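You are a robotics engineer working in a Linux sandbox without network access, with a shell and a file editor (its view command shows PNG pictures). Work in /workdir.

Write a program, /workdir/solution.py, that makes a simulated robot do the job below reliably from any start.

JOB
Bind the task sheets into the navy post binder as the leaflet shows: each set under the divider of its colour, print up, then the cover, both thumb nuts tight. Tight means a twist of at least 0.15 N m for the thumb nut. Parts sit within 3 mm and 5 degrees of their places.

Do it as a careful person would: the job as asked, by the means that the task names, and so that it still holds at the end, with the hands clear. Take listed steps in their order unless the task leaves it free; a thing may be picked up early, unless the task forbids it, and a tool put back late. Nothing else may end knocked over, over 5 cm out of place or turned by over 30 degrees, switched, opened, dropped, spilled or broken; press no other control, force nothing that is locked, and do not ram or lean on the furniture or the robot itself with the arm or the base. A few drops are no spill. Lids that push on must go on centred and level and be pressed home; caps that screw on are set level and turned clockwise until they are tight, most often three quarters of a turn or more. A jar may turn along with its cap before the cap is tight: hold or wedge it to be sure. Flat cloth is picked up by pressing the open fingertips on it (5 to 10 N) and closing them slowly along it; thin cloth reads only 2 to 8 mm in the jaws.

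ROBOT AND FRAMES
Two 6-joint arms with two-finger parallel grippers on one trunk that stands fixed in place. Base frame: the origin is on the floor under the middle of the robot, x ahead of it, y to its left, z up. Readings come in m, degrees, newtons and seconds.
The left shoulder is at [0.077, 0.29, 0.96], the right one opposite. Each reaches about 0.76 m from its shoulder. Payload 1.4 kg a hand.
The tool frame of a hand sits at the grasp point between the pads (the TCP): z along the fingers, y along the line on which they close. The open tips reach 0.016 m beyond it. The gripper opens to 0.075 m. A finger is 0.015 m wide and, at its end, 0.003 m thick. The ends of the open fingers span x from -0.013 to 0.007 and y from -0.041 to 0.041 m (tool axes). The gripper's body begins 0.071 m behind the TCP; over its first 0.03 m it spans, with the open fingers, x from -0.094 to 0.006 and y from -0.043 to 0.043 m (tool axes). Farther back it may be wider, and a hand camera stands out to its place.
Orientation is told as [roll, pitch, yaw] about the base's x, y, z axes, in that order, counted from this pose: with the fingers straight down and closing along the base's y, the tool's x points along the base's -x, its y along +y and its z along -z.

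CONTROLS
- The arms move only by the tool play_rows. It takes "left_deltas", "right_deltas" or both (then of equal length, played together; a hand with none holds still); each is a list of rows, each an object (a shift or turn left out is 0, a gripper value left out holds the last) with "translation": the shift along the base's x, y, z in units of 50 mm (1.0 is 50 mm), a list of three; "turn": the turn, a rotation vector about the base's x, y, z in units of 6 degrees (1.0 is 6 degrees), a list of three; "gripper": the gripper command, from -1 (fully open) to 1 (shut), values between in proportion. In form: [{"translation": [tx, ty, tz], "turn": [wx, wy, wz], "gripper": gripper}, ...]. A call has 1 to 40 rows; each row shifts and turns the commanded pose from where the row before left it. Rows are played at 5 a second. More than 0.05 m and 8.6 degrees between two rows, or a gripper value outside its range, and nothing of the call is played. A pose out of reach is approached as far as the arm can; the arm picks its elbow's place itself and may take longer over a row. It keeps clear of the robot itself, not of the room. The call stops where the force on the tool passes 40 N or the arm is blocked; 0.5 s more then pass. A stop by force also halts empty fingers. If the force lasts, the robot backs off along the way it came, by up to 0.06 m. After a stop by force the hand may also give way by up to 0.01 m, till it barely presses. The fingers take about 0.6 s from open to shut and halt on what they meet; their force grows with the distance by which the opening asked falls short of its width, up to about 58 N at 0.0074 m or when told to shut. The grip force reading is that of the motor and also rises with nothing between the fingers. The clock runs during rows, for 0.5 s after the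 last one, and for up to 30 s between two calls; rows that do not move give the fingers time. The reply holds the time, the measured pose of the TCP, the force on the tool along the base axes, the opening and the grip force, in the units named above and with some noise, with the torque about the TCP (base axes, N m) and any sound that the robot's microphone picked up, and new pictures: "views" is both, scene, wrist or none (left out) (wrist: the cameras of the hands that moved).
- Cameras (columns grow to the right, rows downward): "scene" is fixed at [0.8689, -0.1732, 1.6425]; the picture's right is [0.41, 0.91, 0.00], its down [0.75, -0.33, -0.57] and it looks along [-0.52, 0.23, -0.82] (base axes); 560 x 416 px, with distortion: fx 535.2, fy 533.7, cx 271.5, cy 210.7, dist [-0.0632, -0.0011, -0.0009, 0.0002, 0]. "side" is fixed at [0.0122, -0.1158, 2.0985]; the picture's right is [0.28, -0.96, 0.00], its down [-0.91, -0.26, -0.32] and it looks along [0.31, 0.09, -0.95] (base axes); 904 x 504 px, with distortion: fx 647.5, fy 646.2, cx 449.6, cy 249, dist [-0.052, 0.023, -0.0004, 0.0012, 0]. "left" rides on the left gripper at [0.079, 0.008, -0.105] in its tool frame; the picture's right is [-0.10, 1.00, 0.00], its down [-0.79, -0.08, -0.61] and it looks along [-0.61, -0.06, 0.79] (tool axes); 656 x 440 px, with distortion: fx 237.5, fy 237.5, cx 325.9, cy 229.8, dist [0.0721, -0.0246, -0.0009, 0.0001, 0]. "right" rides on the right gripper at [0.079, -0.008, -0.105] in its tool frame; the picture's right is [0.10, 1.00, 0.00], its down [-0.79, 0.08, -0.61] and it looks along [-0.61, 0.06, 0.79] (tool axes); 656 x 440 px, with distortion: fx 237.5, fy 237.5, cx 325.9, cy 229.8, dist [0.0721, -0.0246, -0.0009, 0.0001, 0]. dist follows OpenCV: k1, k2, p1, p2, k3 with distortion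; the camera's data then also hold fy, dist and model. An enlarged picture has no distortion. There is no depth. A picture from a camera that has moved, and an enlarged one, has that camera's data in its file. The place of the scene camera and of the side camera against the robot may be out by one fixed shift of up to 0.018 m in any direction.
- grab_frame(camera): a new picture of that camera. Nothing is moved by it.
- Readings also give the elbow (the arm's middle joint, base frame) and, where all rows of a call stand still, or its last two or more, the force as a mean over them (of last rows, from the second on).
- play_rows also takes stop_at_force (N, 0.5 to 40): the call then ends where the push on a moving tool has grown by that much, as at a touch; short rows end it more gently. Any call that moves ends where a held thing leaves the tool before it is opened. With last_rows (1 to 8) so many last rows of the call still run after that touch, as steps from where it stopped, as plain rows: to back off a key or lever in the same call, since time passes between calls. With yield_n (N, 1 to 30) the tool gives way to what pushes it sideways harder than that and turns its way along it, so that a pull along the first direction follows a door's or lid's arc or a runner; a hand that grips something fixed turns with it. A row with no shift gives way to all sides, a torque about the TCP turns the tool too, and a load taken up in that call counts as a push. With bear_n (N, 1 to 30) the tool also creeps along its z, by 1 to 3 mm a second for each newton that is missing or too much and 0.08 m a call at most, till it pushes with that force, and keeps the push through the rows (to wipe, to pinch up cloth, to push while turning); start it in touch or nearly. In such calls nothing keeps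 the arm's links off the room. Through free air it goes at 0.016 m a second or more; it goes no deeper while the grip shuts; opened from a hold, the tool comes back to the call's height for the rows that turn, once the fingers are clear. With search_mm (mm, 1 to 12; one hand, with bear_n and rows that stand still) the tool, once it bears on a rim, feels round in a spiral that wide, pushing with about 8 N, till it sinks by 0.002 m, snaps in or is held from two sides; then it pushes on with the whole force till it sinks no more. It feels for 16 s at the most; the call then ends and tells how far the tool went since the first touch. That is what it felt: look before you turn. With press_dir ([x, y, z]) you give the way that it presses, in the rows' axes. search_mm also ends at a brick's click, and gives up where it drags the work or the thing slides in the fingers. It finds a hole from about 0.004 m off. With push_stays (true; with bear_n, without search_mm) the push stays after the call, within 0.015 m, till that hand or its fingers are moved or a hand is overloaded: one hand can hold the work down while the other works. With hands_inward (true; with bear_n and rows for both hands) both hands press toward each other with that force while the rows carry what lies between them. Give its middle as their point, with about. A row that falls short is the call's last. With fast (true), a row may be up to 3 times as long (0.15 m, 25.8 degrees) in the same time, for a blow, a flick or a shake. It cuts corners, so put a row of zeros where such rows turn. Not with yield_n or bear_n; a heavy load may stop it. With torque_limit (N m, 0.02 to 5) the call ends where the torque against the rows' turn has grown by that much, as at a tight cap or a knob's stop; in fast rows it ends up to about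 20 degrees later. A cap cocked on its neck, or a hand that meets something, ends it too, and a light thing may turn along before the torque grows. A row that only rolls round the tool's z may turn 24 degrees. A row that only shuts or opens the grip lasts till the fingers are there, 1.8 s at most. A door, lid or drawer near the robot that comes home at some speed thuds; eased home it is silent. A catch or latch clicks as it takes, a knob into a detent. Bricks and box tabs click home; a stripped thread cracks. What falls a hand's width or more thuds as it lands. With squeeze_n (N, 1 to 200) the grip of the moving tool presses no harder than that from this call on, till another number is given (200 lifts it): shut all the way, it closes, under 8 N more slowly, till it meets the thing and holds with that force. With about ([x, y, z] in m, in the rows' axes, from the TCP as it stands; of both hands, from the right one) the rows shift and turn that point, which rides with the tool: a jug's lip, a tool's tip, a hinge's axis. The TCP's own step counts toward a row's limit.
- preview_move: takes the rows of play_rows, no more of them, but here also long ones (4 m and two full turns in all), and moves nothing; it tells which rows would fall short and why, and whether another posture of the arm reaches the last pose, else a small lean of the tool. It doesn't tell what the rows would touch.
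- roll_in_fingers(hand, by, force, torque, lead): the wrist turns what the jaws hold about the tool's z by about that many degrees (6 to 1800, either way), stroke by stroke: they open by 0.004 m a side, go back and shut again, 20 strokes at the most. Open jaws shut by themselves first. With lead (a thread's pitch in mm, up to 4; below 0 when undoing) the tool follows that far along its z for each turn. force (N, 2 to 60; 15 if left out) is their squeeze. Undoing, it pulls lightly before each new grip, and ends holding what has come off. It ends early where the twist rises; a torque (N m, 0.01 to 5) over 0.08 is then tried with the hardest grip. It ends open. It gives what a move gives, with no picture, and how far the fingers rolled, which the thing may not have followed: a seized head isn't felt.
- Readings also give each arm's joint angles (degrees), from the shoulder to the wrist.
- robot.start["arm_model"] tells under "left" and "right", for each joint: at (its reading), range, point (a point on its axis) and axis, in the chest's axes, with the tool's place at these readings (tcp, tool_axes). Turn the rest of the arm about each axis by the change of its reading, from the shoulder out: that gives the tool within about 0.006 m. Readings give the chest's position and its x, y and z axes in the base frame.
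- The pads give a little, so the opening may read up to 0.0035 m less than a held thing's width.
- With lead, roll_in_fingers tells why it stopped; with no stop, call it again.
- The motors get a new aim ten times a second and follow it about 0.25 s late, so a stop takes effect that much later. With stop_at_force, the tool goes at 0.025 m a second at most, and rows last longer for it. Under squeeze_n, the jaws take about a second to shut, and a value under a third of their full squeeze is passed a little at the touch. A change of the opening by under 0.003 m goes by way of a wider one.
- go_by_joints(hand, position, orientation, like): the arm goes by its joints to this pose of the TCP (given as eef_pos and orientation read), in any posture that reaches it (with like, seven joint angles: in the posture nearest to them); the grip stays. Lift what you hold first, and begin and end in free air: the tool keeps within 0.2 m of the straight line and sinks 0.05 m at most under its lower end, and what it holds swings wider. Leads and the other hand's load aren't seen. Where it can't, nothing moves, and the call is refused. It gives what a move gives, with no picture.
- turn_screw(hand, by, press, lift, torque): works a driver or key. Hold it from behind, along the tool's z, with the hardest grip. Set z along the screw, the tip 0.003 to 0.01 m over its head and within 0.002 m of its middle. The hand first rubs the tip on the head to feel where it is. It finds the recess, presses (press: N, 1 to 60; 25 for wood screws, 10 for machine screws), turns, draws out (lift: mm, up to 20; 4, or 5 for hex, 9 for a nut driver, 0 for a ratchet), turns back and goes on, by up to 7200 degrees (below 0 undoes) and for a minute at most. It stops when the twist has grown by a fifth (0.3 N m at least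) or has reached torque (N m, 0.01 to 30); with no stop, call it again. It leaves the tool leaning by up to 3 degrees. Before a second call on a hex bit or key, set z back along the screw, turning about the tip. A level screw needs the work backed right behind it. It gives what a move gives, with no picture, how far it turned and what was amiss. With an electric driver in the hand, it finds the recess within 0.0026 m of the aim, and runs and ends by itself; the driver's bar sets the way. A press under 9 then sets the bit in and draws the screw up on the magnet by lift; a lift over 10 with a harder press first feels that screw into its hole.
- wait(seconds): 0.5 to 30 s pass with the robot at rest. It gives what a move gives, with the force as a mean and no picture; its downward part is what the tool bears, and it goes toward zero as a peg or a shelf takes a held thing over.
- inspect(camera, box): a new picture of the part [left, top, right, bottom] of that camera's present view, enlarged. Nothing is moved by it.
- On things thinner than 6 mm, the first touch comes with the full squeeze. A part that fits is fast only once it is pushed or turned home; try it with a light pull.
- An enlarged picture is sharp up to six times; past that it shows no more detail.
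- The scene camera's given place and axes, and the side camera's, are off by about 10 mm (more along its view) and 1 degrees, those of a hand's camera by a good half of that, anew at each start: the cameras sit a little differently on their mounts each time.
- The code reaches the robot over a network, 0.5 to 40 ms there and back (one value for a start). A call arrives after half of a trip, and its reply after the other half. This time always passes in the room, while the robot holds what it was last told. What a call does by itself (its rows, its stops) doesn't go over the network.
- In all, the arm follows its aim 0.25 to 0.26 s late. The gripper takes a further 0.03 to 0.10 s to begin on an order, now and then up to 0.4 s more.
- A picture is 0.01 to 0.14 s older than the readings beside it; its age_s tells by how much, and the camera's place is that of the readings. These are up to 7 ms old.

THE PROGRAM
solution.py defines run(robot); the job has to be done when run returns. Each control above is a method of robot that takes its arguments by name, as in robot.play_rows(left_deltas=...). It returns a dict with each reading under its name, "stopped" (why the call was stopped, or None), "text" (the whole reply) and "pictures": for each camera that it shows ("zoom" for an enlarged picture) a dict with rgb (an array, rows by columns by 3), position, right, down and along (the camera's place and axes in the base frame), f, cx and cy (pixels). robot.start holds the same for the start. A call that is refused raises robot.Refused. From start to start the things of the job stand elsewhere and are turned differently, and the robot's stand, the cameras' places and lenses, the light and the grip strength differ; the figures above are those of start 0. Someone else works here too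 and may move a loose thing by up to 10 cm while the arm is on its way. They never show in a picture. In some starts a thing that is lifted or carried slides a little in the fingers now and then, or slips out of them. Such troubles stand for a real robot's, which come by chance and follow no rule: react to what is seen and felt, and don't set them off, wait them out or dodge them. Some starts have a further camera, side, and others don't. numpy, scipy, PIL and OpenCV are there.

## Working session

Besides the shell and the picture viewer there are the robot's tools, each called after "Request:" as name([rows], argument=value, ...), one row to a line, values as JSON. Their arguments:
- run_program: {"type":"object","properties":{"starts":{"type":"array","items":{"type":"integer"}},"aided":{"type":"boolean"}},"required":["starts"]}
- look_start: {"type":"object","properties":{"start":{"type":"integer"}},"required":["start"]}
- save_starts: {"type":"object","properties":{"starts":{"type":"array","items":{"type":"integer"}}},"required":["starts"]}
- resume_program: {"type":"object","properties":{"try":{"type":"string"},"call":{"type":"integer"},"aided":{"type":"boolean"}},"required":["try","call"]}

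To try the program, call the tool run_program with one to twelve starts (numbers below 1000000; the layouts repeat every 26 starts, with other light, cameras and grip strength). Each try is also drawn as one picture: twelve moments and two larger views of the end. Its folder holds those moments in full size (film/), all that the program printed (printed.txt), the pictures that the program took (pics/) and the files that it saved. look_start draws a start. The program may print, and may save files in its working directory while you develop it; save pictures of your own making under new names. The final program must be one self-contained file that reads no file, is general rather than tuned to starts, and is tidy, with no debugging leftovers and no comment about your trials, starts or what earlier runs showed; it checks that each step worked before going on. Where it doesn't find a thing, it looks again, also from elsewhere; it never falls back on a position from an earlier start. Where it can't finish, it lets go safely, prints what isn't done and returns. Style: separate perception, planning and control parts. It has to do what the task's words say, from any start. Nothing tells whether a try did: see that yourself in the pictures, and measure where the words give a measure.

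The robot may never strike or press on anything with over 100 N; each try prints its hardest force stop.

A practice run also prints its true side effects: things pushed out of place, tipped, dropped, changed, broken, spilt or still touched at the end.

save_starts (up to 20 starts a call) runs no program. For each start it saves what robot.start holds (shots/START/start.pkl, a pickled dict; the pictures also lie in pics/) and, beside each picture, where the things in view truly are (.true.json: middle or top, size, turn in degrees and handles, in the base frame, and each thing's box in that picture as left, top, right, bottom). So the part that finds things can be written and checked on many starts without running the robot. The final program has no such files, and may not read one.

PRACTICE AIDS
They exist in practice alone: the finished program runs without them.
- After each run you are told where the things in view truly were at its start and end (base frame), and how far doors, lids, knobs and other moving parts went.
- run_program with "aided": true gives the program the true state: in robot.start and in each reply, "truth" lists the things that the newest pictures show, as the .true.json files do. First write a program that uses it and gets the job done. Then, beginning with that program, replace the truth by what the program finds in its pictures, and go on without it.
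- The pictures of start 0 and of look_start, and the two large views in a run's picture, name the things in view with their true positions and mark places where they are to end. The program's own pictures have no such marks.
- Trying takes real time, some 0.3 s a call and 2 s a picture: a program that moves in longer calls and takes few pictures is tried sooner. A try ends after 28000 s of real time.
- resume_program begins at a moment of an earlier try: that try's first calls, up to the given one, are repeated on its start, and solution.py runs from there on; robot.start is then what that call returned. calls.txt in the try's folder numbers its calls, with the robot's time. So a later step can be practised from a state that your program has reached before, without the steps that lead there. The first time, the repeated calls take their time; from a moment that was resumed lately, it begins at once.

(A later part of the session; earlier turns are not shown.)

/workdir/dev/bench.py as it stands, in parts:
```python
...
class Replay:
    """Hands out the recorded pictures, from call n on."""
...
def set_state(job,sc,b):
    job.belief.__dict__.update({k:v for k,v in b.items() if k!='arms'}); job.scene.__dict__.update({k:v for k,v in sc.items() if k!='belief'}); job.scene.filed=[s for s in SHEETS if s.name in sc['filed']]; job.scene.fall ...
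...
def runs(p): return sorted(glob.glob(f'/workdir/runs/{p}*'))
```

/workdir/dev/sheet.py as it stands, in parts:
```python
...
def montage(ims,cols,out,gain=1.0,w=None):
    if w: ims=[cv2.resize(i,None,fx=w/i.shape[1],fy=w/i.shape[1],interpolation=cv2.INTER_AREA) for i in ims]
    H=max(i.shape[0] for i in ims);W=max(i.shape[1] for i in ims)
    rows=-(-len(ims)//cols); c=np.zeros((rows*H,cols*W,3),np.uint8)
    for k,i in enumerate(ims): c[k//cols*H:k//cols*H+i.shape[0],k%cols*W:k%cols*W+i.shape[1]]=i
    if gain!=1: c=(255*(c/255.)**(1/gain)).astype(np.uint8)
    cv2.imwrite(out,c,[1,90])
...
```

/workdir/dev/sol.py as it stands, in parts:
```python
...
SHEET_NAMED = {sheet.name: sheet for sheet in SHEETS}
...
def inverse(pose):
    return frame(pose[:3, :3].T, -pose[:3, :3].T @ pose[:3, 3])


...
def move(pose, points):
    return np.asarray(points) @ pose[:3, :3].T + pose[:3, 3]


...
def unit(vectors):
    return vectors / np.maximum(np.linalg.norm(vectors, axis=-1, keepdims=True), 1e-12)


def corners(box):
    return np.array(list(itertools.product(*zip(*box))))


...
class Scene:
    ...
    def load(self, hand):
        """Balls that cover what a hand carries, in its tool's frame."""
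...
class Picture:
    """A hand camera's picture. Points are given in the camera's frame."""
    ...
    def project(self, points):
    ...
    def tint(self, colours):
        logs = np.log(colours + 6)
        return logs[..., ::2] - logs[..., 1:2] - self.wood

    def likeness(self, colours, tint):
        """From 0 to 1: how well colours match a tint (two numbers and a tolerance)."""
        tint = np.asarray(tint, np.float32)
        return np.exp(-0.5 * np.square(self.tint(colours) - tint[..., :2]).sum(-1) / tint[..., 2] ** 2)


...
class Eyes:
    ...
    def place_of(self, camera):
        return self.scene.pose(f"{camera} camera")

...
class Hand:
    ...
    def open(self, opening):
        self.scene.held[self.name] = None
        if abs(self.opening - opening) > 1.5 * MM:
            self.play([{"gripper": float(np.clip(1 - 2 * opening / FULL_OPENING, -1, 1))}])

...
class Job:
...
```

Request:
run_program(starts=[100,117,103,109], aided=true)

```text
start 100: the program ran to its end; ended at 249 s after 125 calls; force stops 0; side effects: none; picture: runs/026_start100/film.png
truly, at the start (base frame, m): navy post binder middle [0.407, 0.129, 0.767], turned -96.0 degrees; yellow task sheet set middle [0.441, -0.149, 0.83], turned -76.0 degrees; yellow divider middle [0.438, -0.241, 0.837], turned 89.0 degrees; pink task sheet set middle [0.439, -0.211, 0.83], turned -76.0 degrees; pink divider middle [0.443, -0.055, 0.837], turned 89.0 degrees; blue task sheet set middle [0.442, -0.087, 0.83], turned -76.0 degrees; blue divider middle [0.44, -0.179, 0.837], turned 89.0 degrees; navy binder cover middle [0.442, -0.118, 0.841], turned -77.0 degrees; thumb nut middle [0.305, -0.078, 0.757], turned -54.0 degrees; thumb nut middle [0.531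, -0.022, 0.763], turned -85.0 degrees; desk sorter middle [0.441, -0.126, 0.776], turned -91.0 degrees; binder leaflet middle [0.667, 0.119, 0.883], turned -91.0 degrees; highlighter cap middle [0.559, -0.411, 0.759], turned 178.0 degrees; highlighter middle [0.562, -0.363, 0.759], turned 177.0 degrees; glue stick cap middle [0.59, -0.19, 0.831], turned -90.0 degrees; marker pen cap middle [0.604, -0.401, 0.759], turned 2.0 degrees
truly, at the end (base frame, m): navy post binder middle [0.426, 0.378, 0.767], turned -94.0 degrees; yellow task sheet set middle [0.52, -0.095, 0.83], turned 89.0 degrees; yellow divider middle [0.438, -0.241, 0.837], turned 89.0 degrees; pink task sheet set middle [0.439, -0.211, 0.83], turned -32.0 degrees; pink divider middle [0.443, -0.055, 0.837], turned 89.0 degrees; blue task sheet set middle [0.442, -0.086, 0.83], turned 89.0 degrees; blue divider middle [0.44, -0.179, 0.837], turned 89.0 degrees; navy binder cover middle [0.442, -0.118, 0.841], turned -38.0 degrees; thumb nut middle [0.305, -0.078, 0.757], turned -54.0 degrees; thumb nut middle [0.531, -0.022, 0.763], turned -85.0 degrees; highlighter cap middle [0.559, -0.411, 0.759], turned 178.0 degrees; highlighter middle [0.562, -0.363, 0.759], turned 177.0 degrees; marker pen cap middle [0.604, -0.401, 0.759], turned 2.0 degrees; marker pen middle [0.602, -0.353, 0.759], turned 3.0 degrees; glue stick cap middle [0.59, -0.19, 0.831], turned -90.0 degrees; desk sorter middle [0.441, -0.126, 0.776], turned -91.0 degrees
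Trying again: the yellow task sheet set was dropped on purpose.
Trying again: the fingers missed the yellow task sheet set.
Trying again: the yellow task sheet set is not to be found.
Stopped: the yellow task sheet set is not to be found.
Not done: the yellow task sheet set is not bound; the yellow divider is not bound; the pink task sheet set is not bound; the pink divider is not bound; the blue task sheet set is not bound; the blue divider is not bound; the navy binder cover is not bound; the nut of post 1 is not tight; the nut of post 2 is not tight.
calls 125 clock 249.0

start 117: the program ran to its end; ended at 276 s after 149 calls; force stops 0; side effects: none; picture: runs/026_start117/film.png
truly, at the start (base frame, m): navy post binder middle [0.435, 0.371, 0.767], turned 163.0 degrees; yellow task sheet set middle [0.442, -0.009, 0.83], turned -93.0 degrees; yellow divider middle [0.445, -0.1, 0.837], turned 91.0 degrees; pink task sheet set middle [0.444, -0.07, 0.83], turned -93.0 degrees; pink divider middle [0.44, 0.086, 0.837], turned 91.0 degrees; blue task sheet set middle [0.441, 0.053, 0.83], turned -93.0 degrees; blue divider middle [0.443, -0.038, 0.837], turned 91.0 degrees; navy binder cover middle [0.442, 0.022, 0.841], turned -92.0 degrees; thumb nut middle [0.417, 0.145, 0.763], turned 177.0 degrees; thumb nut middle [0.347, 0.192, 0.757], turned -15.0 degrees; highlighter cap middle [0.559, -0.261, 0.759], turned 178.0 degrees; highlighter middle [0.562, -0.213, 0.759], turned 177.0 degrees; desk sorter middle [0.442, 0.014, 0.776], turned -89.0 degrees; marker pen cap middle [0.604, -0.251, 0.759], turned 2.0 degrees; binder leaflet middle [0.68, 0.255, 0.883], turned -90.0 degrees; marker pen middle [0.602, -0.203, 0.759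], turned 3.0 degrees
truly, at the end (base frame, m): navy post binder middle [0.385, 0.436, 0.767], turned -104.0 degrees; yellow task sheet set middle [0.459, 0.19, 0.766], turned -80.0 degrees; yellow divider middle [0.445, -0.1, 0.837], turned 91.0 degrees; pink task sheet set middle [0.444, -0.071, 0.83], turned -126.0 degrees; pink divider middle [0.44, 0.086, 0.837], turned 91.0 degrees; blue task sheet set middle [0.441, 0.053, 0.83], turned -126.0 degrees; blue divider middle [0.443, -0.038, 0.837], turned 91.0 degrees; navy binder cover middle [0.442, 0.022, 0.841], turned -129.0 degrees; thumb nut middle [0.341, 0.19, 0.757], turned -11.0 degrees; highlighter cap middle [0.559, -0.261, 0.759], turned 178.0 degrees; highlighter middle [0.562, -0.213, 0.759], turned 177.0 degrees; marker pen cap middle [0.604, -0.251, 0.759], turned 2.0 degrees
truly, parts that move: stapler arm turns from 0 (shut) to 9 (open) degrees: -0 at the start, -0 to -0 on the way, -0 at the end
Trying again: the yellow task sheet set was dropped on purpose.
Trying again: the fingertip missed the hole of the yellow task sheet set.
Trying again: the fingertip missed the hole of the yellow task sheet set.
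Stopped: the fingertip missed the hole of the yellow task sheet set.
Not done: the yellow task sheet set is not bound; the yellow divider is not bound; the pink task sheet set is not bound; the pink divider is not bound; the blue task sheet set is not bound; the blue divider is not bound; the navy binder cover is not bound; the nut of post 1 is not tight; the nut of post 2 is not tight.
calls 149 clock 276.1

start 103: the program ran to its end; ended at 82 s after 54 calls; force stops 0; side effects: none; picture: runs/026_start103/film.png
truly, at the start (base frame, m): navy post binder middle [0.377, 0.227, 0.767], turned -94.0 degrees; yellow task sheet set middle [0.383, -0.047, 0.83], turned -86.0 degrees; yellow divider middle [0.39, -0.139, 0.837], turned 94.0 degrees; pink task sheet set middle [0.388, -0.109, 0.83], turned -86.0 degrees; pink divider middle [0.377, 0.047, 0.837], turned 94.0 degrees; blue task sheet set middle [0.379, 0.015, 0.83], turned -86.0 degrees; blue divider middle [0.385, -0.077, 0.837], turned 94.0 degrees; navy binder cover middle [0.381, -0.016, 0.841], turned -86.0 degrees; thumb nut middle [0.244, 0.089, 0.757], turned 158.0 degrees; thumb nut middle [0.363, -0.226, 0.757], turned -176.0 degrees; desk sorter middle [0.382, -0.024, 0.776], turned -86.0 degrees; highlighter cap middle [0.509, -0.311, 0.759], turned 178.0 degrees; binder leaflet middle [0.63, 0.205, 0.883], turned -90.0 degrees; glue stick cap middle [0.54, -0.09, 0.831], turned -90.0 degrees; highlighter middle [0.512, -0.263, 0.759], turned 177.0 degrees; glue stick middle [0.54, -0.09, 0.793], turned -90.0 degrees
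truly, at the end (base frame, m): navy post binder middle [0.392, 0.399, 0.767], turned -99.0 degrees; yellow task sheet set middle [0.426, 0.234, 0.754], turned -92.0 degrees; yellow divider middle [0.39, -0.139, 0.837], turned 94.0 degrees; pink task sheet set middle [0.388, -0.109, 0.83], turned -86.0 degrees; pink divider middle [0.377, 0.047, 0.837], turned 94.0 degrees; blue task sheet set middle [0.379, 0.015, 0.83], turned -86.0 degrees; blue divider middle [0.385, -0.077, 0.837], turned 94.0 degrees; navy binder cover middle [0.381, -0.016, 0.841], turned -86.0 degrees; thumb nut middle [0.244, 0.089, 0.757], turned 158.0 degrees; binder leaflet middle [0.631, 0.205, 0.883], turned -90.0 degrees; desk sorter middle [0.382, -0.024, 0.776], turned -86.0 degrees
Trying again: the yellow task sheet set was dropped on purpose.
Stopped: row 1 steps farther than a row can; nothing moved.
Not done: the yellow task sheet set is not bound; the yellow divider is not bound; the pink task sheet set is not bound; the pink divider is not bound; the blue task sheet set is not bound; the blue divider is not bound; the navy binder cover is not bound; the nut of post 1 is not tight; the nut of post 2 is not tight.
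calls 51 clock 81.5

start 109: the program ran to its end; ended at 241 s after 118 calls; force stops 0; side effects: none; picture: runs/026_start109/film.png
truly, at the start (base frame, m): navy post binder middle [0.476, 0.157, 0.767], turned -112.0 degrees; yellow task sheet set middle [0.458, -0.253, 0.83], turned -85.0 degrees; yellow divider middle [0.448, -0.344, 0.837], turned 83.0 degrees; pink task sheet set middle [0.451, -0.315, 0.83], turned -85.0 degrees; pink divider middle [0.47, -0.159, 0.837], turned 83.0 degrees; blue task sheet set middle [0.466, -0.191, 0.83], turned -85.0 degrees; blue divider middle [0.455, -0.283, 0.837], turned 83.0 degrees; navy binder cover middle [0.462, -0.222, 0.841], turned -85.0 degrees; thumb nut middle [0.453, -0.043, 0.757], turned -73.0 degrees; thumb nut middle [0.544, -0.115, 0.763], turned 179.0 degrees; desk sorter middle [0.461, -0.23, 0.776], turned -97.0 degrees; highlighter cap middle [0.609, -0.461, 0.759], turned 178.0 degrees
truly, at the end (base frame, m): navy post binder middle [0.484, 0.355, 0.767], turned -106.0 degrees; yellow task sheet set middle [0.478, -0.055, 0.778], turned 173.0 degrees; yellow divider middle [0.447, -0.346, 0.837], turned -96.0 degrees; pink task sheet set middle [0.451, -0.315, 0.83], turned -59.0 degrees; pink divider middle [0.469, -0.162, 0.837], turned -97.0 degrees; blue task sheet set middle [0.466, -0.192, 0.83], turned -59.0 degrees; blue divider middle [0.455, -0.284, 0.837], turned -96.0 degrees; navy binder cover middle [0.462, -0.222, 0.841], turned -58.0 degrees; thumb nut middle [0.544, -0.115, 0.763], turned 179.0 degrees; desk sorter middle [0.461, -0.23, 0.776], turned -97.0 degrees; highlighter cap middle [0.609, -0.461, 0.759], turned 178.0 degrees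; highlighter middle [0.612, -0.413, 0.759], turned 177.0 degrees; glue stick cap middle [0.64, -0.24, 0.831], turned -90.0 degrees; marker pen cap middle [0.654, -0.451, 0.759], turned 2.0 degrees; marker pen middle [0.652, -0.403, 0.759], turned 3.0 degrees
Trying again: the yellow task sheet set was dropped on purpose.
Trying again: the yellow task sheet set is not to be found.
Trying again: the yellow task sheet set is not to be found.
Stopped: the yellow task sheet set is not to be found.
Not done: the yellow task sheet set is not bound; the yellow divider is not bound; the pink task sheet set is not bound; the pink divider is not bound; the blue task sheet set is not bound; the blue divider is not bound; the navy binder cover is not bound; the nut of post 1 is not tight; the nut of post 2 is not tight.
calls 118 clock 241.4
```

```bash
cd /workdir/runs; for r in 100 117 103 109; do echo == $r; sed -n '/DROPPED/,$p' 026_start$r/log.txt | cut -c1-200 | grep -v "holes\|snap\|= True $" | head -42; done; cd ../dev; cat sheet.py m.py
```

```text
== 100
  50   75.0    DROPPED at row 2 [ 484.1  -33.5 1183.4  -39.   -81.6  -90. ]
  50   75.0    ! the yellow task sheet set was dropped on purpose
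  50   75.0   ! the yellow task sheet set was dropped on purpose
  50   75.0  PRINT Trying again: the yellow task sheet set was dropped on purpose.
  50   75.0  > back_off
  50   75.0  > bind_sheet yellow task sheet set
  50   75.0   > recover_sheet yellow task sheet set
  50   75.0    > find_sheet yellow task sheet set
  52   81.1     > hint yellow task sheet set
  53   81.1      spot scene yellow task sheet set 0.55 [ 504.5 -269.1  954.4    8.5   -5.1   85.1]
  54   81.1      spot side yellow task sheet set 0.37 [473.7 225.1 733.8  -7.9 -13.6  93.8]
  54   81.1      = [0.505, -0.269, 0.954] 
  54   81.1     > look_at right [0.505, -0.269, 0.954]
  55   88.4     > find_fallen right yellow task sheet set
  56   88.4      spot right yellow task sheet set 0.39 [ 513.8 -365.5  758.5  -16.5    3.2   -1.3]
  56   88.4      = False [ 484.1  -33.5 1183.4  -39.   -81.6  -90. ] true [[0.52, -0.095, 0.83], 89.0, 93]
  56   88.4     > hint yellow task sheet set
  57   88.4      spot scene yellow task sheet set 0.53 [ 496.7 -278.3  935.2   10.3   -0.7   85.4]
  58   88.4      spot side yellow task sheet set 0.33 [442.1 222.  758.6 -19.1   4.7  66.5]
  58   88.4      = [0.497, -0.278, 0.935] 
  58   88.4     > look_at right [0.497, -0.278, 0.935]
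  59   98.6     > find_fallen right yellow task sheet set
  60   98.6      spot right yellow task sheet set 0.3 [ 456.5 -363.6  781.7   89.   -88.5   57. ]
  60   98.6      = True [ 458.  -359.4  779.1   93.   -92.2   53.8] true [[0.52, -0.095, 0.83], 89.0, 93]
  60   98.6    > lift_sheet yellow task sheet set ('right', [130.0, 40.0, 0.0, -52.4, -90.7, 90.7], np.float64(0.016))
  63  106.8     m21 right yellow task sheet set: False 0.16 0.12 237 d [ 9.4  8.1 17.6 -1.7  3.3 -0.5]
  70  114.4     > shut
  71  115.7      = True right 0.0
  72  116.5     > take_hold right yellow task sheet set .
  72  116.5      > shut 0.003 0.006
  73  117.2       = False right 0.0
  73  117.2      ! the fingers missed the yellow task sheet set
  73  117.2     ! the fingers missed the yellow task sheet set
  73  117.2    ! the fingers missed the yellow task sheet set
  73  117.2   ! the fingers missed the yellow task sheet set
  73  117.2  PRINT Trying again: the fingers missed the yellow task sheet set.
  73  117.2  > back_off
  73  117.2  > bind_sheet yellow task sheet set
  73  117.2   > recover_sheet yellow task sheet set
  73  117.2    > find_sheet yellow task sheet set
  75  120.5     > hint yellow task sheet set
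  76  120.5      spot scene yellow task sheet set 0.54 [ 495.5 -279.5  935.     8.    -3.8   86.4]
== 117
  48   78.1    DROPPED at row 9 [450.1 273.5 989.7 -31.6 -69.1 -90.8]
  48   78.1    ! the yellow task sheet set was dropped on purpose
  48   78.1   ! the yellow task sheet set was dropped on purpose
  48   78.1  PRINT Trying again: the yellow task sheet set was dropped on purpose.
  48   78.1  > back_off
  48   78.1  > bind_sheet yellow task sheet set
  48   78.1   > recover_sheet yellow task sheet set
  48   78.1    > find_sheet yellow task sheet set
  50   85.2     > hint yellow task sheet set
  51   85.2      spot scene yellow task sheet set 0.49 [ 431.5 -167.1  957.6  -16.1   22.7   90.1]
  52   85.2      spot side yellow task sheet set 0.43 [360.6 273.1 742.3 -10.3  -3.3  86.9]
  52   85.2      = [0.432, -0.167, 0.958] 
  52   85.2     > look_at right [0.432, -0.167, 0.958]
  53   93.4     > find_fallen right yellow task sheet set
  54   93.4      spot right yellow task sheet set 0.42 [ 471.5 -231.4  756.6    2.9   -3.8    0.6]
  54   93.4      = False [450.1 273.5 989.7 -31.6 -69.1 -90.8] true [[0.47, 0.196, 0.765], -77.0, 6]
  54   93.4     > hint yellow task sheet set
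  55   93.4      spot scene yellow task sheet set 0.48 [ 426.4 -174.6  935.   -13.7   16.5   91.9]
  56   93.4      spot side yellow task sheet set 0.43 [316.5 291.7 762.5   2.8 -12.4   1. ]
  56   93.4      = [0.426, -0.175, 0.935] 
  56   93.4     > look_at right [0.426, -0.175, 0.935]
  57  100.8     > find_fallen right yellow task sheet set
  58  100.8      spot right yellow task sheet set 0.4 [ 428.5 -229.3  745.5   -6.7   -4.6   -0. ]
  58  100.8      = False [450.1 273.5 989.7 -31.6 -69.1 -90.8] true [[0.47, 0.196, 0.765], -77.0, 6]
  58  100.8     > hint yellow task sheet set
  59  100.8      spot scene yellow task sheet set 0.45 [ 444.  -176.3  932.4  -23.3   -7.8   96.4]
  60  100.8      spot side yellow task sheet set 0.43 [358.5 277.1 745.  -10.1  -3.1  86.9]
  60  100.8      = [0.444, -0.176, 0.932] 
  60  100.8     > look_at right [0.444, -0.176, 0.932]
  61  110.6     > find_fallen right yellow task sheet set
  62  110.6      spot right yellow task sheet set 0.37 [ 485.1 -234.7  752.     5.1    7.3    2.4]
  62  110.6      = False [450.1 273.5 989.7 -31.6 -69.1 -90.8] true [[0.47, 0.196, 0.765], -77.0, 6]
  63  115.3     > look_at left [0.443, 0.35, 0.75]
  64  118.2     > find_fallen left yellow task sheet set
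  65  118.2      spot left yellow task sheet set 0.43 [473.3 197.8 773.6   2.9   6.1 101.3]
  65  118.2      = True [476.5 192.6 762.9  -6.2   2.5 -78.4] true [[0.47, 0.196, 0.765], -77.0, 6]
  65  118.2    > prop_sheet yellow task sheet set
  69  126.8     m21 left yellow task sheet set: True 0.78 0.76 486 d [5.9 1.7 2.9 0.4 0.2 0.3]
  72  128.8     m22 left yellow task sheet set: True 0.73 0.71 459 d [ 3.4 -0.8 -0.1 -0.1 -0.  -0.1]
  74  131.2     > shut 0.059 0.064 15
  75  136.8      = False left 0.0
  75  136.8     ! the fingertip missed the hole of the yellow task sheet set
== 103
  48   75.7    DROPPED at row 17 [448.  327.9 909.5 -24.6 -46.5 -93.7]
  48   75.7    ! the yellow task sheet set was dropped on purpose
  48   75.7   ! the yellow task sheet set was dropped on purpose
  48   75.7  PRINT Trying again: the yellow task sheet set was dropped on purpose.
  48   75.7  > back_off
  48   75.7  > bind_sheet yellow task sheet set
  48   75.7   > recover_sheet yellow task sheet set
  48   75.7    > find_sheet yellow task sheet set
  48   75.7  PRINT Stopped: row 1 steps farther than a row can; nothing moved.
  48   75.7  > finish
  48   75.7   > let_go left
  49   77.9   > let_go right
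  51   81.5  PRINT Not done: the yellow task sheet set is not bound; the yellow divider is not bound; the pink task sheet set is not bound; the pink divider is not bound; the blue task sheet set is no
== 109
  53   73.9    DROPPED at row 12 [ 596.1   27.  1108.6  -35.3  -69.1 -102.2]
  53   73.9    ! the yellow task sheet set was dropped on purpose
  53   73.9   ! the yellow task sheet set was dropped on purpose
  53   73.9  PRINT Trying again: the yellow task sheet set was dropped on purpose.
  53   73.9  > back_off
  53   73.9  > bind_sheet yellow task sheet set
  53   73.9   > recover_sheet yellow task sheet set
  53   73.9    > find_sheet yellow task sheet set
  55   80.1     > hint yellow task sheet set
  56   80.1      spot scene yellow task sheet set 0.4 [550.7 -68.4 926.9   9.8  16.4  -8.3]
  57   80.1      spot side yellow task sheet set 0.44 [ 509.7  -78.6  804.2   98.7 -120.5   47.8]
  57   80.1      = [0.51, -0.079, 0.804] 
  57   80.1     > look_at left [0.51, -0.079, 0.804]
  58   90.0     > find_fallen left yellow task sheet set
  59   90.0      spot left yellow task sheet set 0.4 [425.2 -42.4 808.5 156.7 -13.6   2.8]
  59   90.0      = False [ 596.1   27.  1108.6  -35.3  -69.1 -102.2] true [[0.478, -0.055, 0.778], 173.0, 14]
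  59   90.0     > hint yellow task sheet set
  60   90.0      spot scene yellow task sheet set 0.41 [551.  -67.  924.5  11.3  17.6  -8.3]
  61   90.0      spot side yellow task sheet set 0.4 [ 386.3 -354.4  844.6  135.6   -6.7   -3.1]
  61   90.0      = [0.551, -0.067, 0.925] 
  61   90.0     > look_at left [0.551, -0.067, 0.925]
  62   99.2     > find_fallen left yellow task sheet set
  63   99.2      spot left yellow task sheet set 0.29 [ 501.4  -89.6  784.2  103.3 -117.7   22.1]
  63   99.2      = False [ 596.1   27.  1108.6  -35.3  -69.1 -102.2] true [[0.478, -0.055, 0.778], 173.0, 14]
  63   99.2     > hint yellow task sheet set
  64   99.2      spot scene yellow task sheet set 0.39 [550.5 -68.6 931.8  10.    8.7  -8.5]
  65   99.2      spot side yellow task sheet set 0.44 [474.8 -69.5 794.8 126.5 -11.4   4.9]
  65   99.2      = [0.475, -0.069, 0.795] 
  65   99.2     > look_at left [0.475, -0.069, 0.795]
  66  108.4     > find_fallen left yellow task sheet set
  67  108.4      spot left yellow task sheet set 0.38 [444.3 -54.  801.3 153.5  -7.7   0.6]
  67  108.4      = False [ 596.1   27.  1108.6  -35.3  -69.1 -102.2] true [[0.478, -0.055, 0.778], 173.0, 14]
  67  108.4     > look_at left [0.483, 0.35, 0.75]
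  68  113.6     > find_fallen left yellow task sheet set
  69  113.6      spot left yellow task sheet set 0.32 [463.1 518.8 760.7  11.9  18.2  81.1]
  69  113.6      = False [ 596.1   27.  1108.6  -35.3  -69.1 -102.2] true [[0.478, -0.055, 0.778], 173.0, 14]
  69  113.6     > look_at left [0.483, 0.1, 0.75]
  70  118.7     > find_fallen left yellow task sheet set
  71  118.7      spot left yellow task sheet set 0.4 [426.2  -8.5 809.1  91.7 -94.6  35.5]
  71  118.7      = False [ 596.1   27.  1108.6  -35.3  -69.1 -102.2] true [[0.478, -0.055, 0.778], 173.0, 14]
  71  118.7     > look_at left [0.483, -0.25, 0.75]
  71  118.7      = False 
import sys,pickle,cv2,numpy as np
def montage(ims,cols,out,gain=1.0,w=None):
    if w: ims=[cv2.resize(i,None,fx=w/i.shape[1],fy=w/i.shape[1],interpolation=cv2.INTER_AREA) for i in ims]
    H=max(i.shape[0] for i in ims);W=max(i.shape[1] for i in ims)
    rows=-(-len(ims)//cols); c=np.zeros((rows*H,cols*W,3),np.uint8)
    for k,i in enumerate(ims): c[k//cols*H:k//cols*H+i.shape[0],k%cols*W:k%cols*W+i.shape[1]]=i
    if gain!=1: c=(255*(c/255.)**(1/gain)).astype(np.uint8)
    cv2.imwrite(out,c,[1,90])
if __name__=='__main__':
    d=pickle.load(open(f'/workdir/runs/{sys.argv[1]}/log.pkl','rb'))
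    idx=eval(sys.argv[2]) if len(sys.argv)>2 else range(len(d['pics']))
    ims=[]
    for i in idx:
        p=d['pics'][i]; im=p['rgb'][...,::-1].copy(); cv2.putText(im,f"{i} {p['cam']} {p['tag']}",(4,16),0,0.55,(0,255,255),1); ims.append(im)
    montage(ims,int(sys.argv[3]) if len(sys.argv)>3 else 2,'/workdir/out/a.jpg',float(sys.argv[4]) if len(sys.argv)>4 else 1.4,int(sys.argv[5]) if len(sys.argv)>5 else None)
import sys,glob; from dbg import *
run=glob.glob(f'/workdir/runs/{sys.argv[1]}*')[0]
ims=[cv2.imread(f'{run}/m/{n}.jpg') for n in sys.argv[2:]]
tiles=[]
for n,im in zip(sys.argv[2:],ims):
    cv2.putText(im,n,(4,18),0,0.6,(0,255,255),2)
    k=max(1,round(im.shape[1]/656)); w=im.shape[1]//k; tiles+=[im[:,i*w:(i+1)*w] for i in range(k)]
montage(tiles,2 if len(tiles)<5 else 3,'/workdir/out/a.jpg',1,656 if len(tiles)<5 else 520)
```

```bash
cd /workdir/dev; export OMP_NUM_THREADS=1 OPENBLAS_NUM_THREADS=1; cat > sp.py <<'E'
import sys; from bench import *
def load_spot(run,n):
    d=pickle.load(open(f'{run}/m/spot{n}.pkl','rb')); job=Job(Replay(run)); set_state(job,*pickle.loads(d['state'])); d['P']=Picture(d['pic'],d['wood']); return job,d
def draw(job,d,poses):
    im=(255*(d['P'].rgb[...,::-1]/255.)**(1/1.3)).astype(np.uint8).copy(); sh=SHEET_NAMED[d['name']]
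    for pose,col in zip(poses,((0,0,255),(0,255,0),(255,0,0))):
        c=move(inverse(job.eyes.place_of(d['camera']))@pose@inverse(sh.middle),corners(sh.body)[[1,5,7,3]]); cv2.polylines(im,[d['P'].project(c).astype(np.int32)],True,col,1)
    return im
if __name__=='__main__':
    ims=[]
    for a in sys.argv[1:]:
        r,n=a.split(':'); job,d=load_spot(runs(r)[0],n); im=draw(job,d,[d['got'][1]]); cv2.putText(im,a,(4,18),0,0.6,(0,255,255),2); ims.append(im)
    montage(ims,3,'/workdir/out/a.jpg',1,560)
E
python3 sp.py 026_start100:53 026_start100:54 026_start100:60 026_start117:51 026_start117:52 026_start117:65 026_start109:56 026_start109:57 026_start109:59
```

```text
(no output)
```

View /workdir/out/a.jpg

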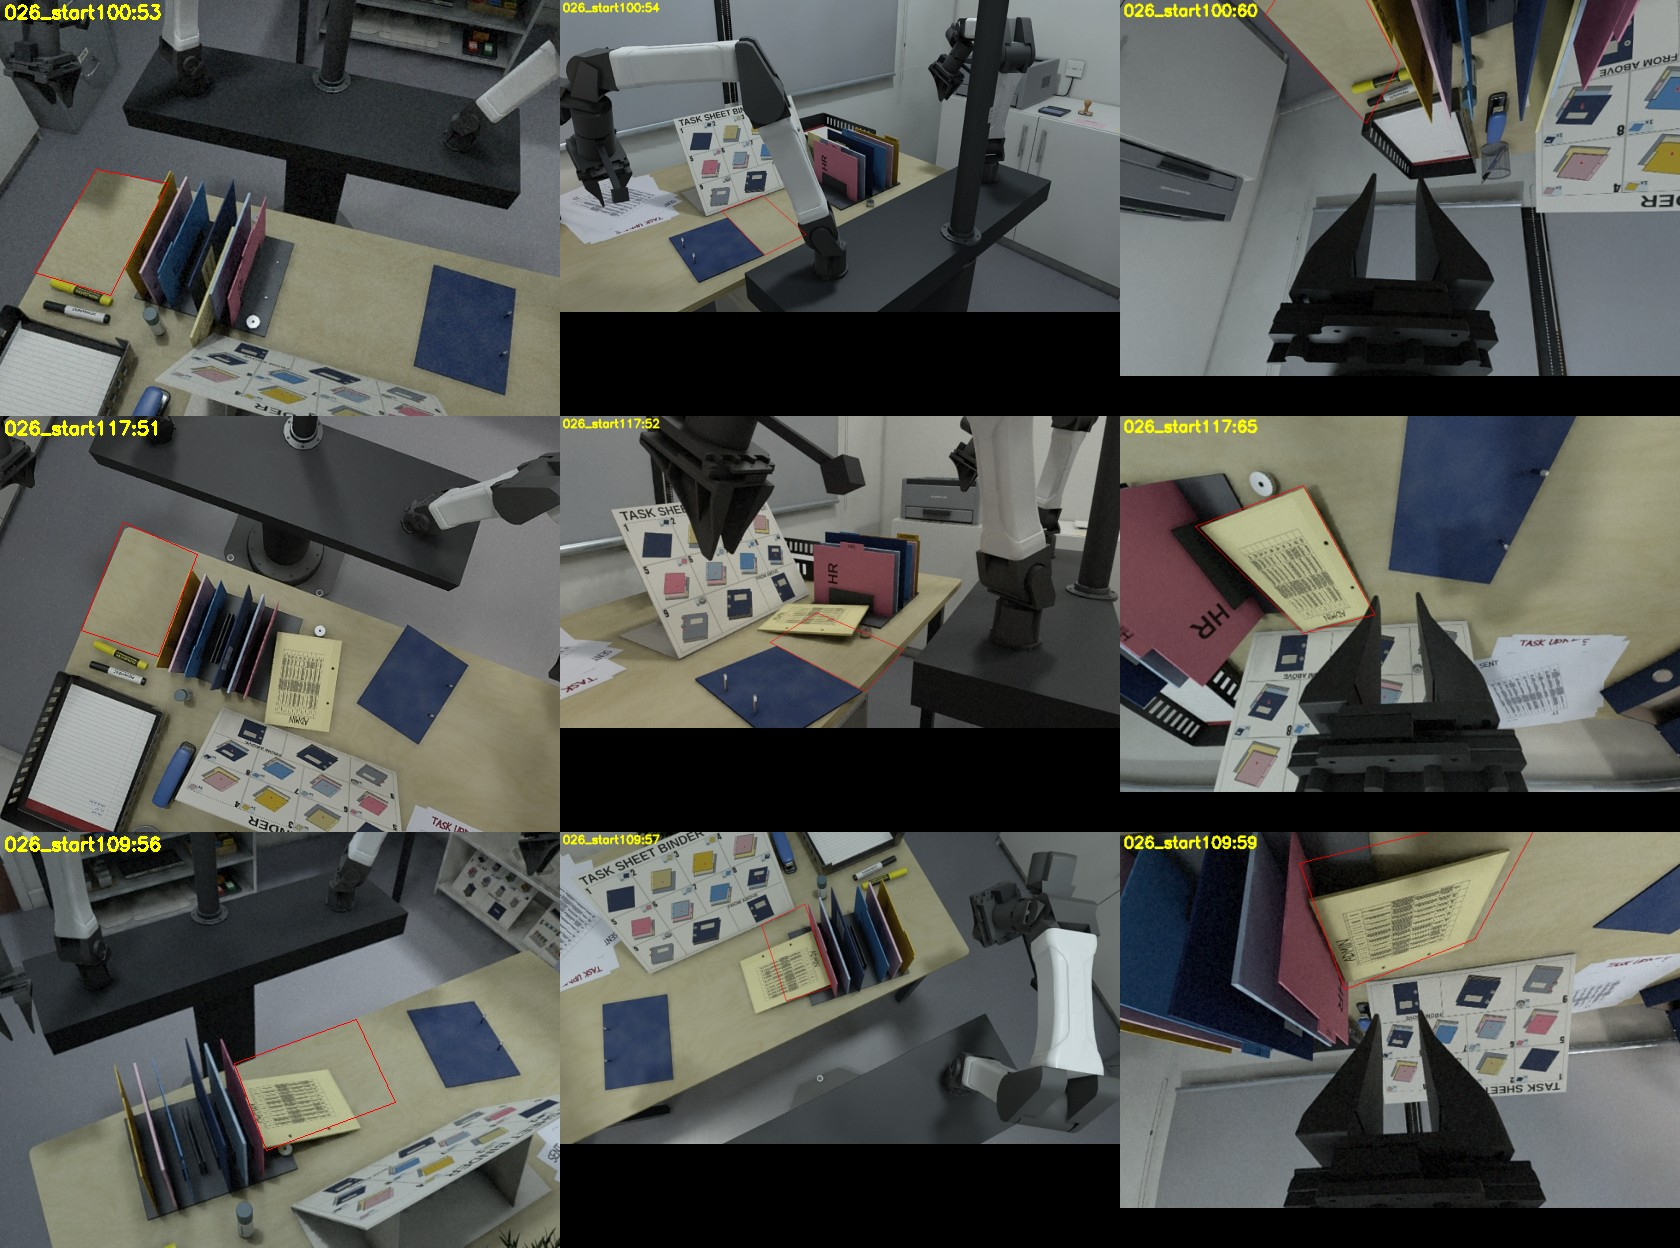

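```bash
cd /workdir/dev; export OMP_NUM_THREADS=1 OPENBLAS_NUM_THREADS=1; cat > t8.py <<'E'
from sp import *
ims=[]
for a in '026_start100:53 026_start100:54 026_start100:60 026_start117:51 026_start117:52 026_start117:65 026_start109:56 026_start109:57 026_start109:59'.split():
    r,n=a.split(':'); job,d=load_spot(runs(r)[0],n); P=d['P']; b=cv2.GaussianBlur(P.rgb,(0,0),1.5); t=P.tint(b)
    v=(t@unit(np.array([-.04,-.13])))
    im=cv2.applyColorMap(np.clip(128+v/0.25*128,0,255).astype(np.uint8),cv2.COLORMAP_TURBO); im[P.likeness(b,(0,-.07,.18))<.4]=0; ims.append(im)
bar=cv2.applyColorMap(np.tile(np.linspace(0,255,500).astype(np.uint8),(14,1)),cv2.COLORMAP_TURBO); ims[0][:14,:500]=bar
montage(ims,3,'/workdir/out/a.jpg',1,450)
E
python3 t8.py
```

```text
(no output)
```

View /workdir/out/a.jpg

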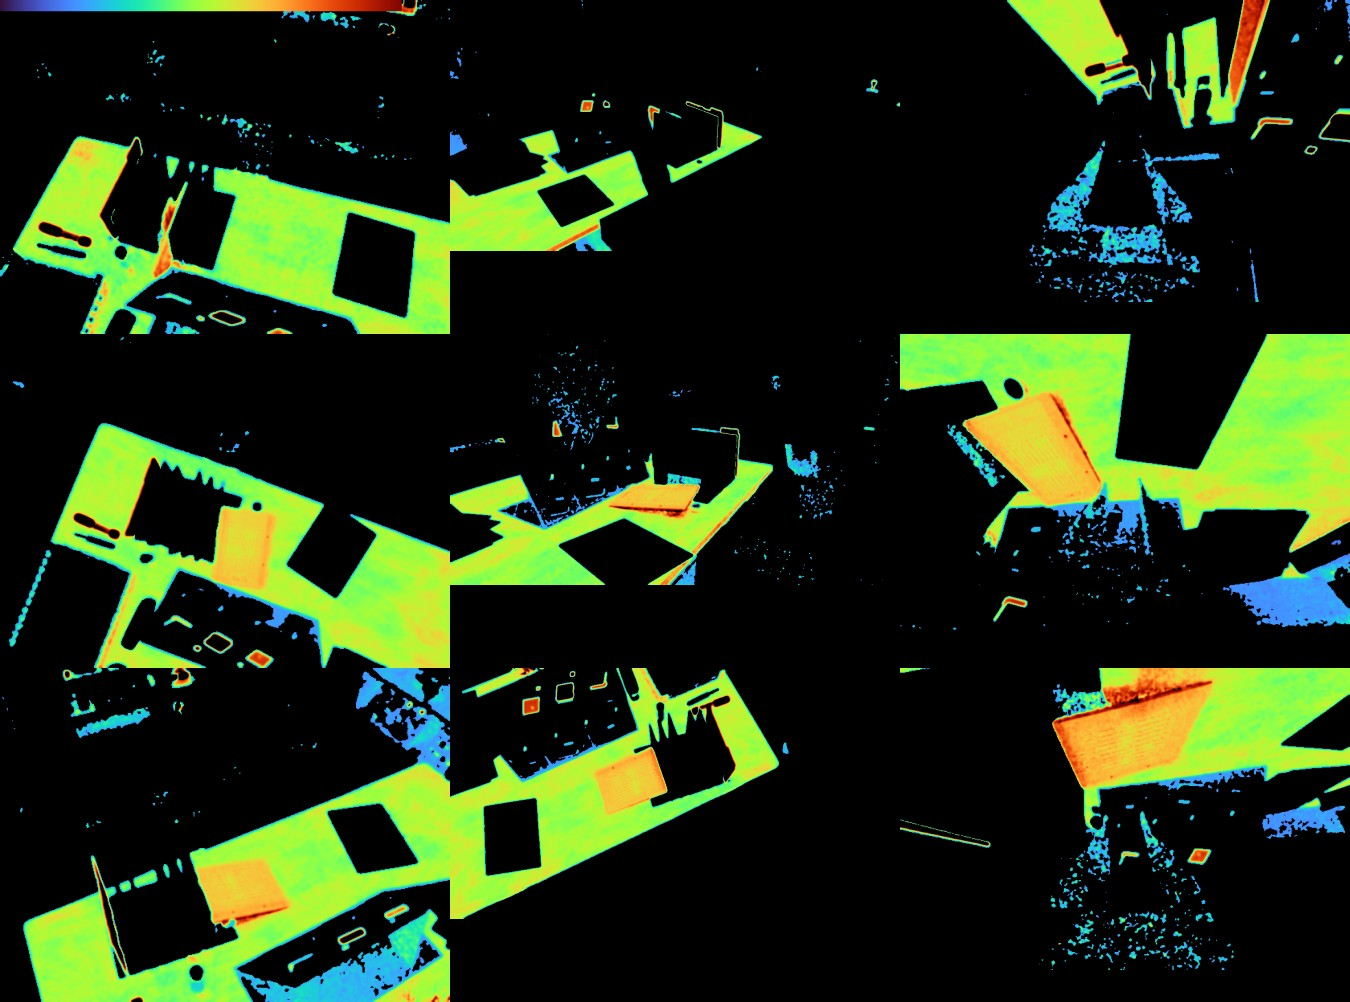

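```bash
cd /workdir/dev; export OMP_NUM_THREADS=1 OPENBLAS_NUM_THREADS=1; sed -n '/prop_sheet/,$p' ../runs/026_start117/log.txt | grep "m[0-9]* left\|true\|False left" | cut -c1-170 | grep -v "False \["; python3 m.py 026_start117 21 22 24 26 2>&1
```

```text
  69  126.8     m21 left yellow task sheet set: True 0.78 0.76 486 d [5.9 1.7 2.9 0.4 0.2 0.3]
  72  128.8     m22 left yellow task sheet set: True 0.73 0.71 459 d [ 3.4 -0.8 -0.1 -0.1 -0.  -0.1]
  75  136.8      = False left 0.0
  94  180.8      = True [ 465.1  188.7  764.8  133.4 -110.7    6.5] true [[0.459, 0.191, 0.766], -78.0, 8]
  98  189.9     m23 left yellow task sheet set: True 0.71 0.69 485 d [ 8.7 -1.7 -1.4  0.5 -0.2  0.1]
 101  191.8     m24 left yellow task sheet set: True 0.77 0.75 459 d [ 2.  -0.   0.4 -0.1 -0.   0.1]
 110  204.2      = False left 0.0
 129  246.2      = True [465.7 186.  765.1 113.6 131.9 -10.3] true [[0.459, 0.19, 0.766], -80.0, 9]
 133  254.0     m25 left yellow task sheet set: True 0.70 0.68 246 d [-3.6  0.3 -2.  -0.1 -0.9  0.3]
 136  255.8     m26 left yellow task sheet set: True 0.64 0.61 220 d [ 0.  -0.5 -0.1 -0.2  0.  -0. ]
 145  267.5      = False left 0.0
```

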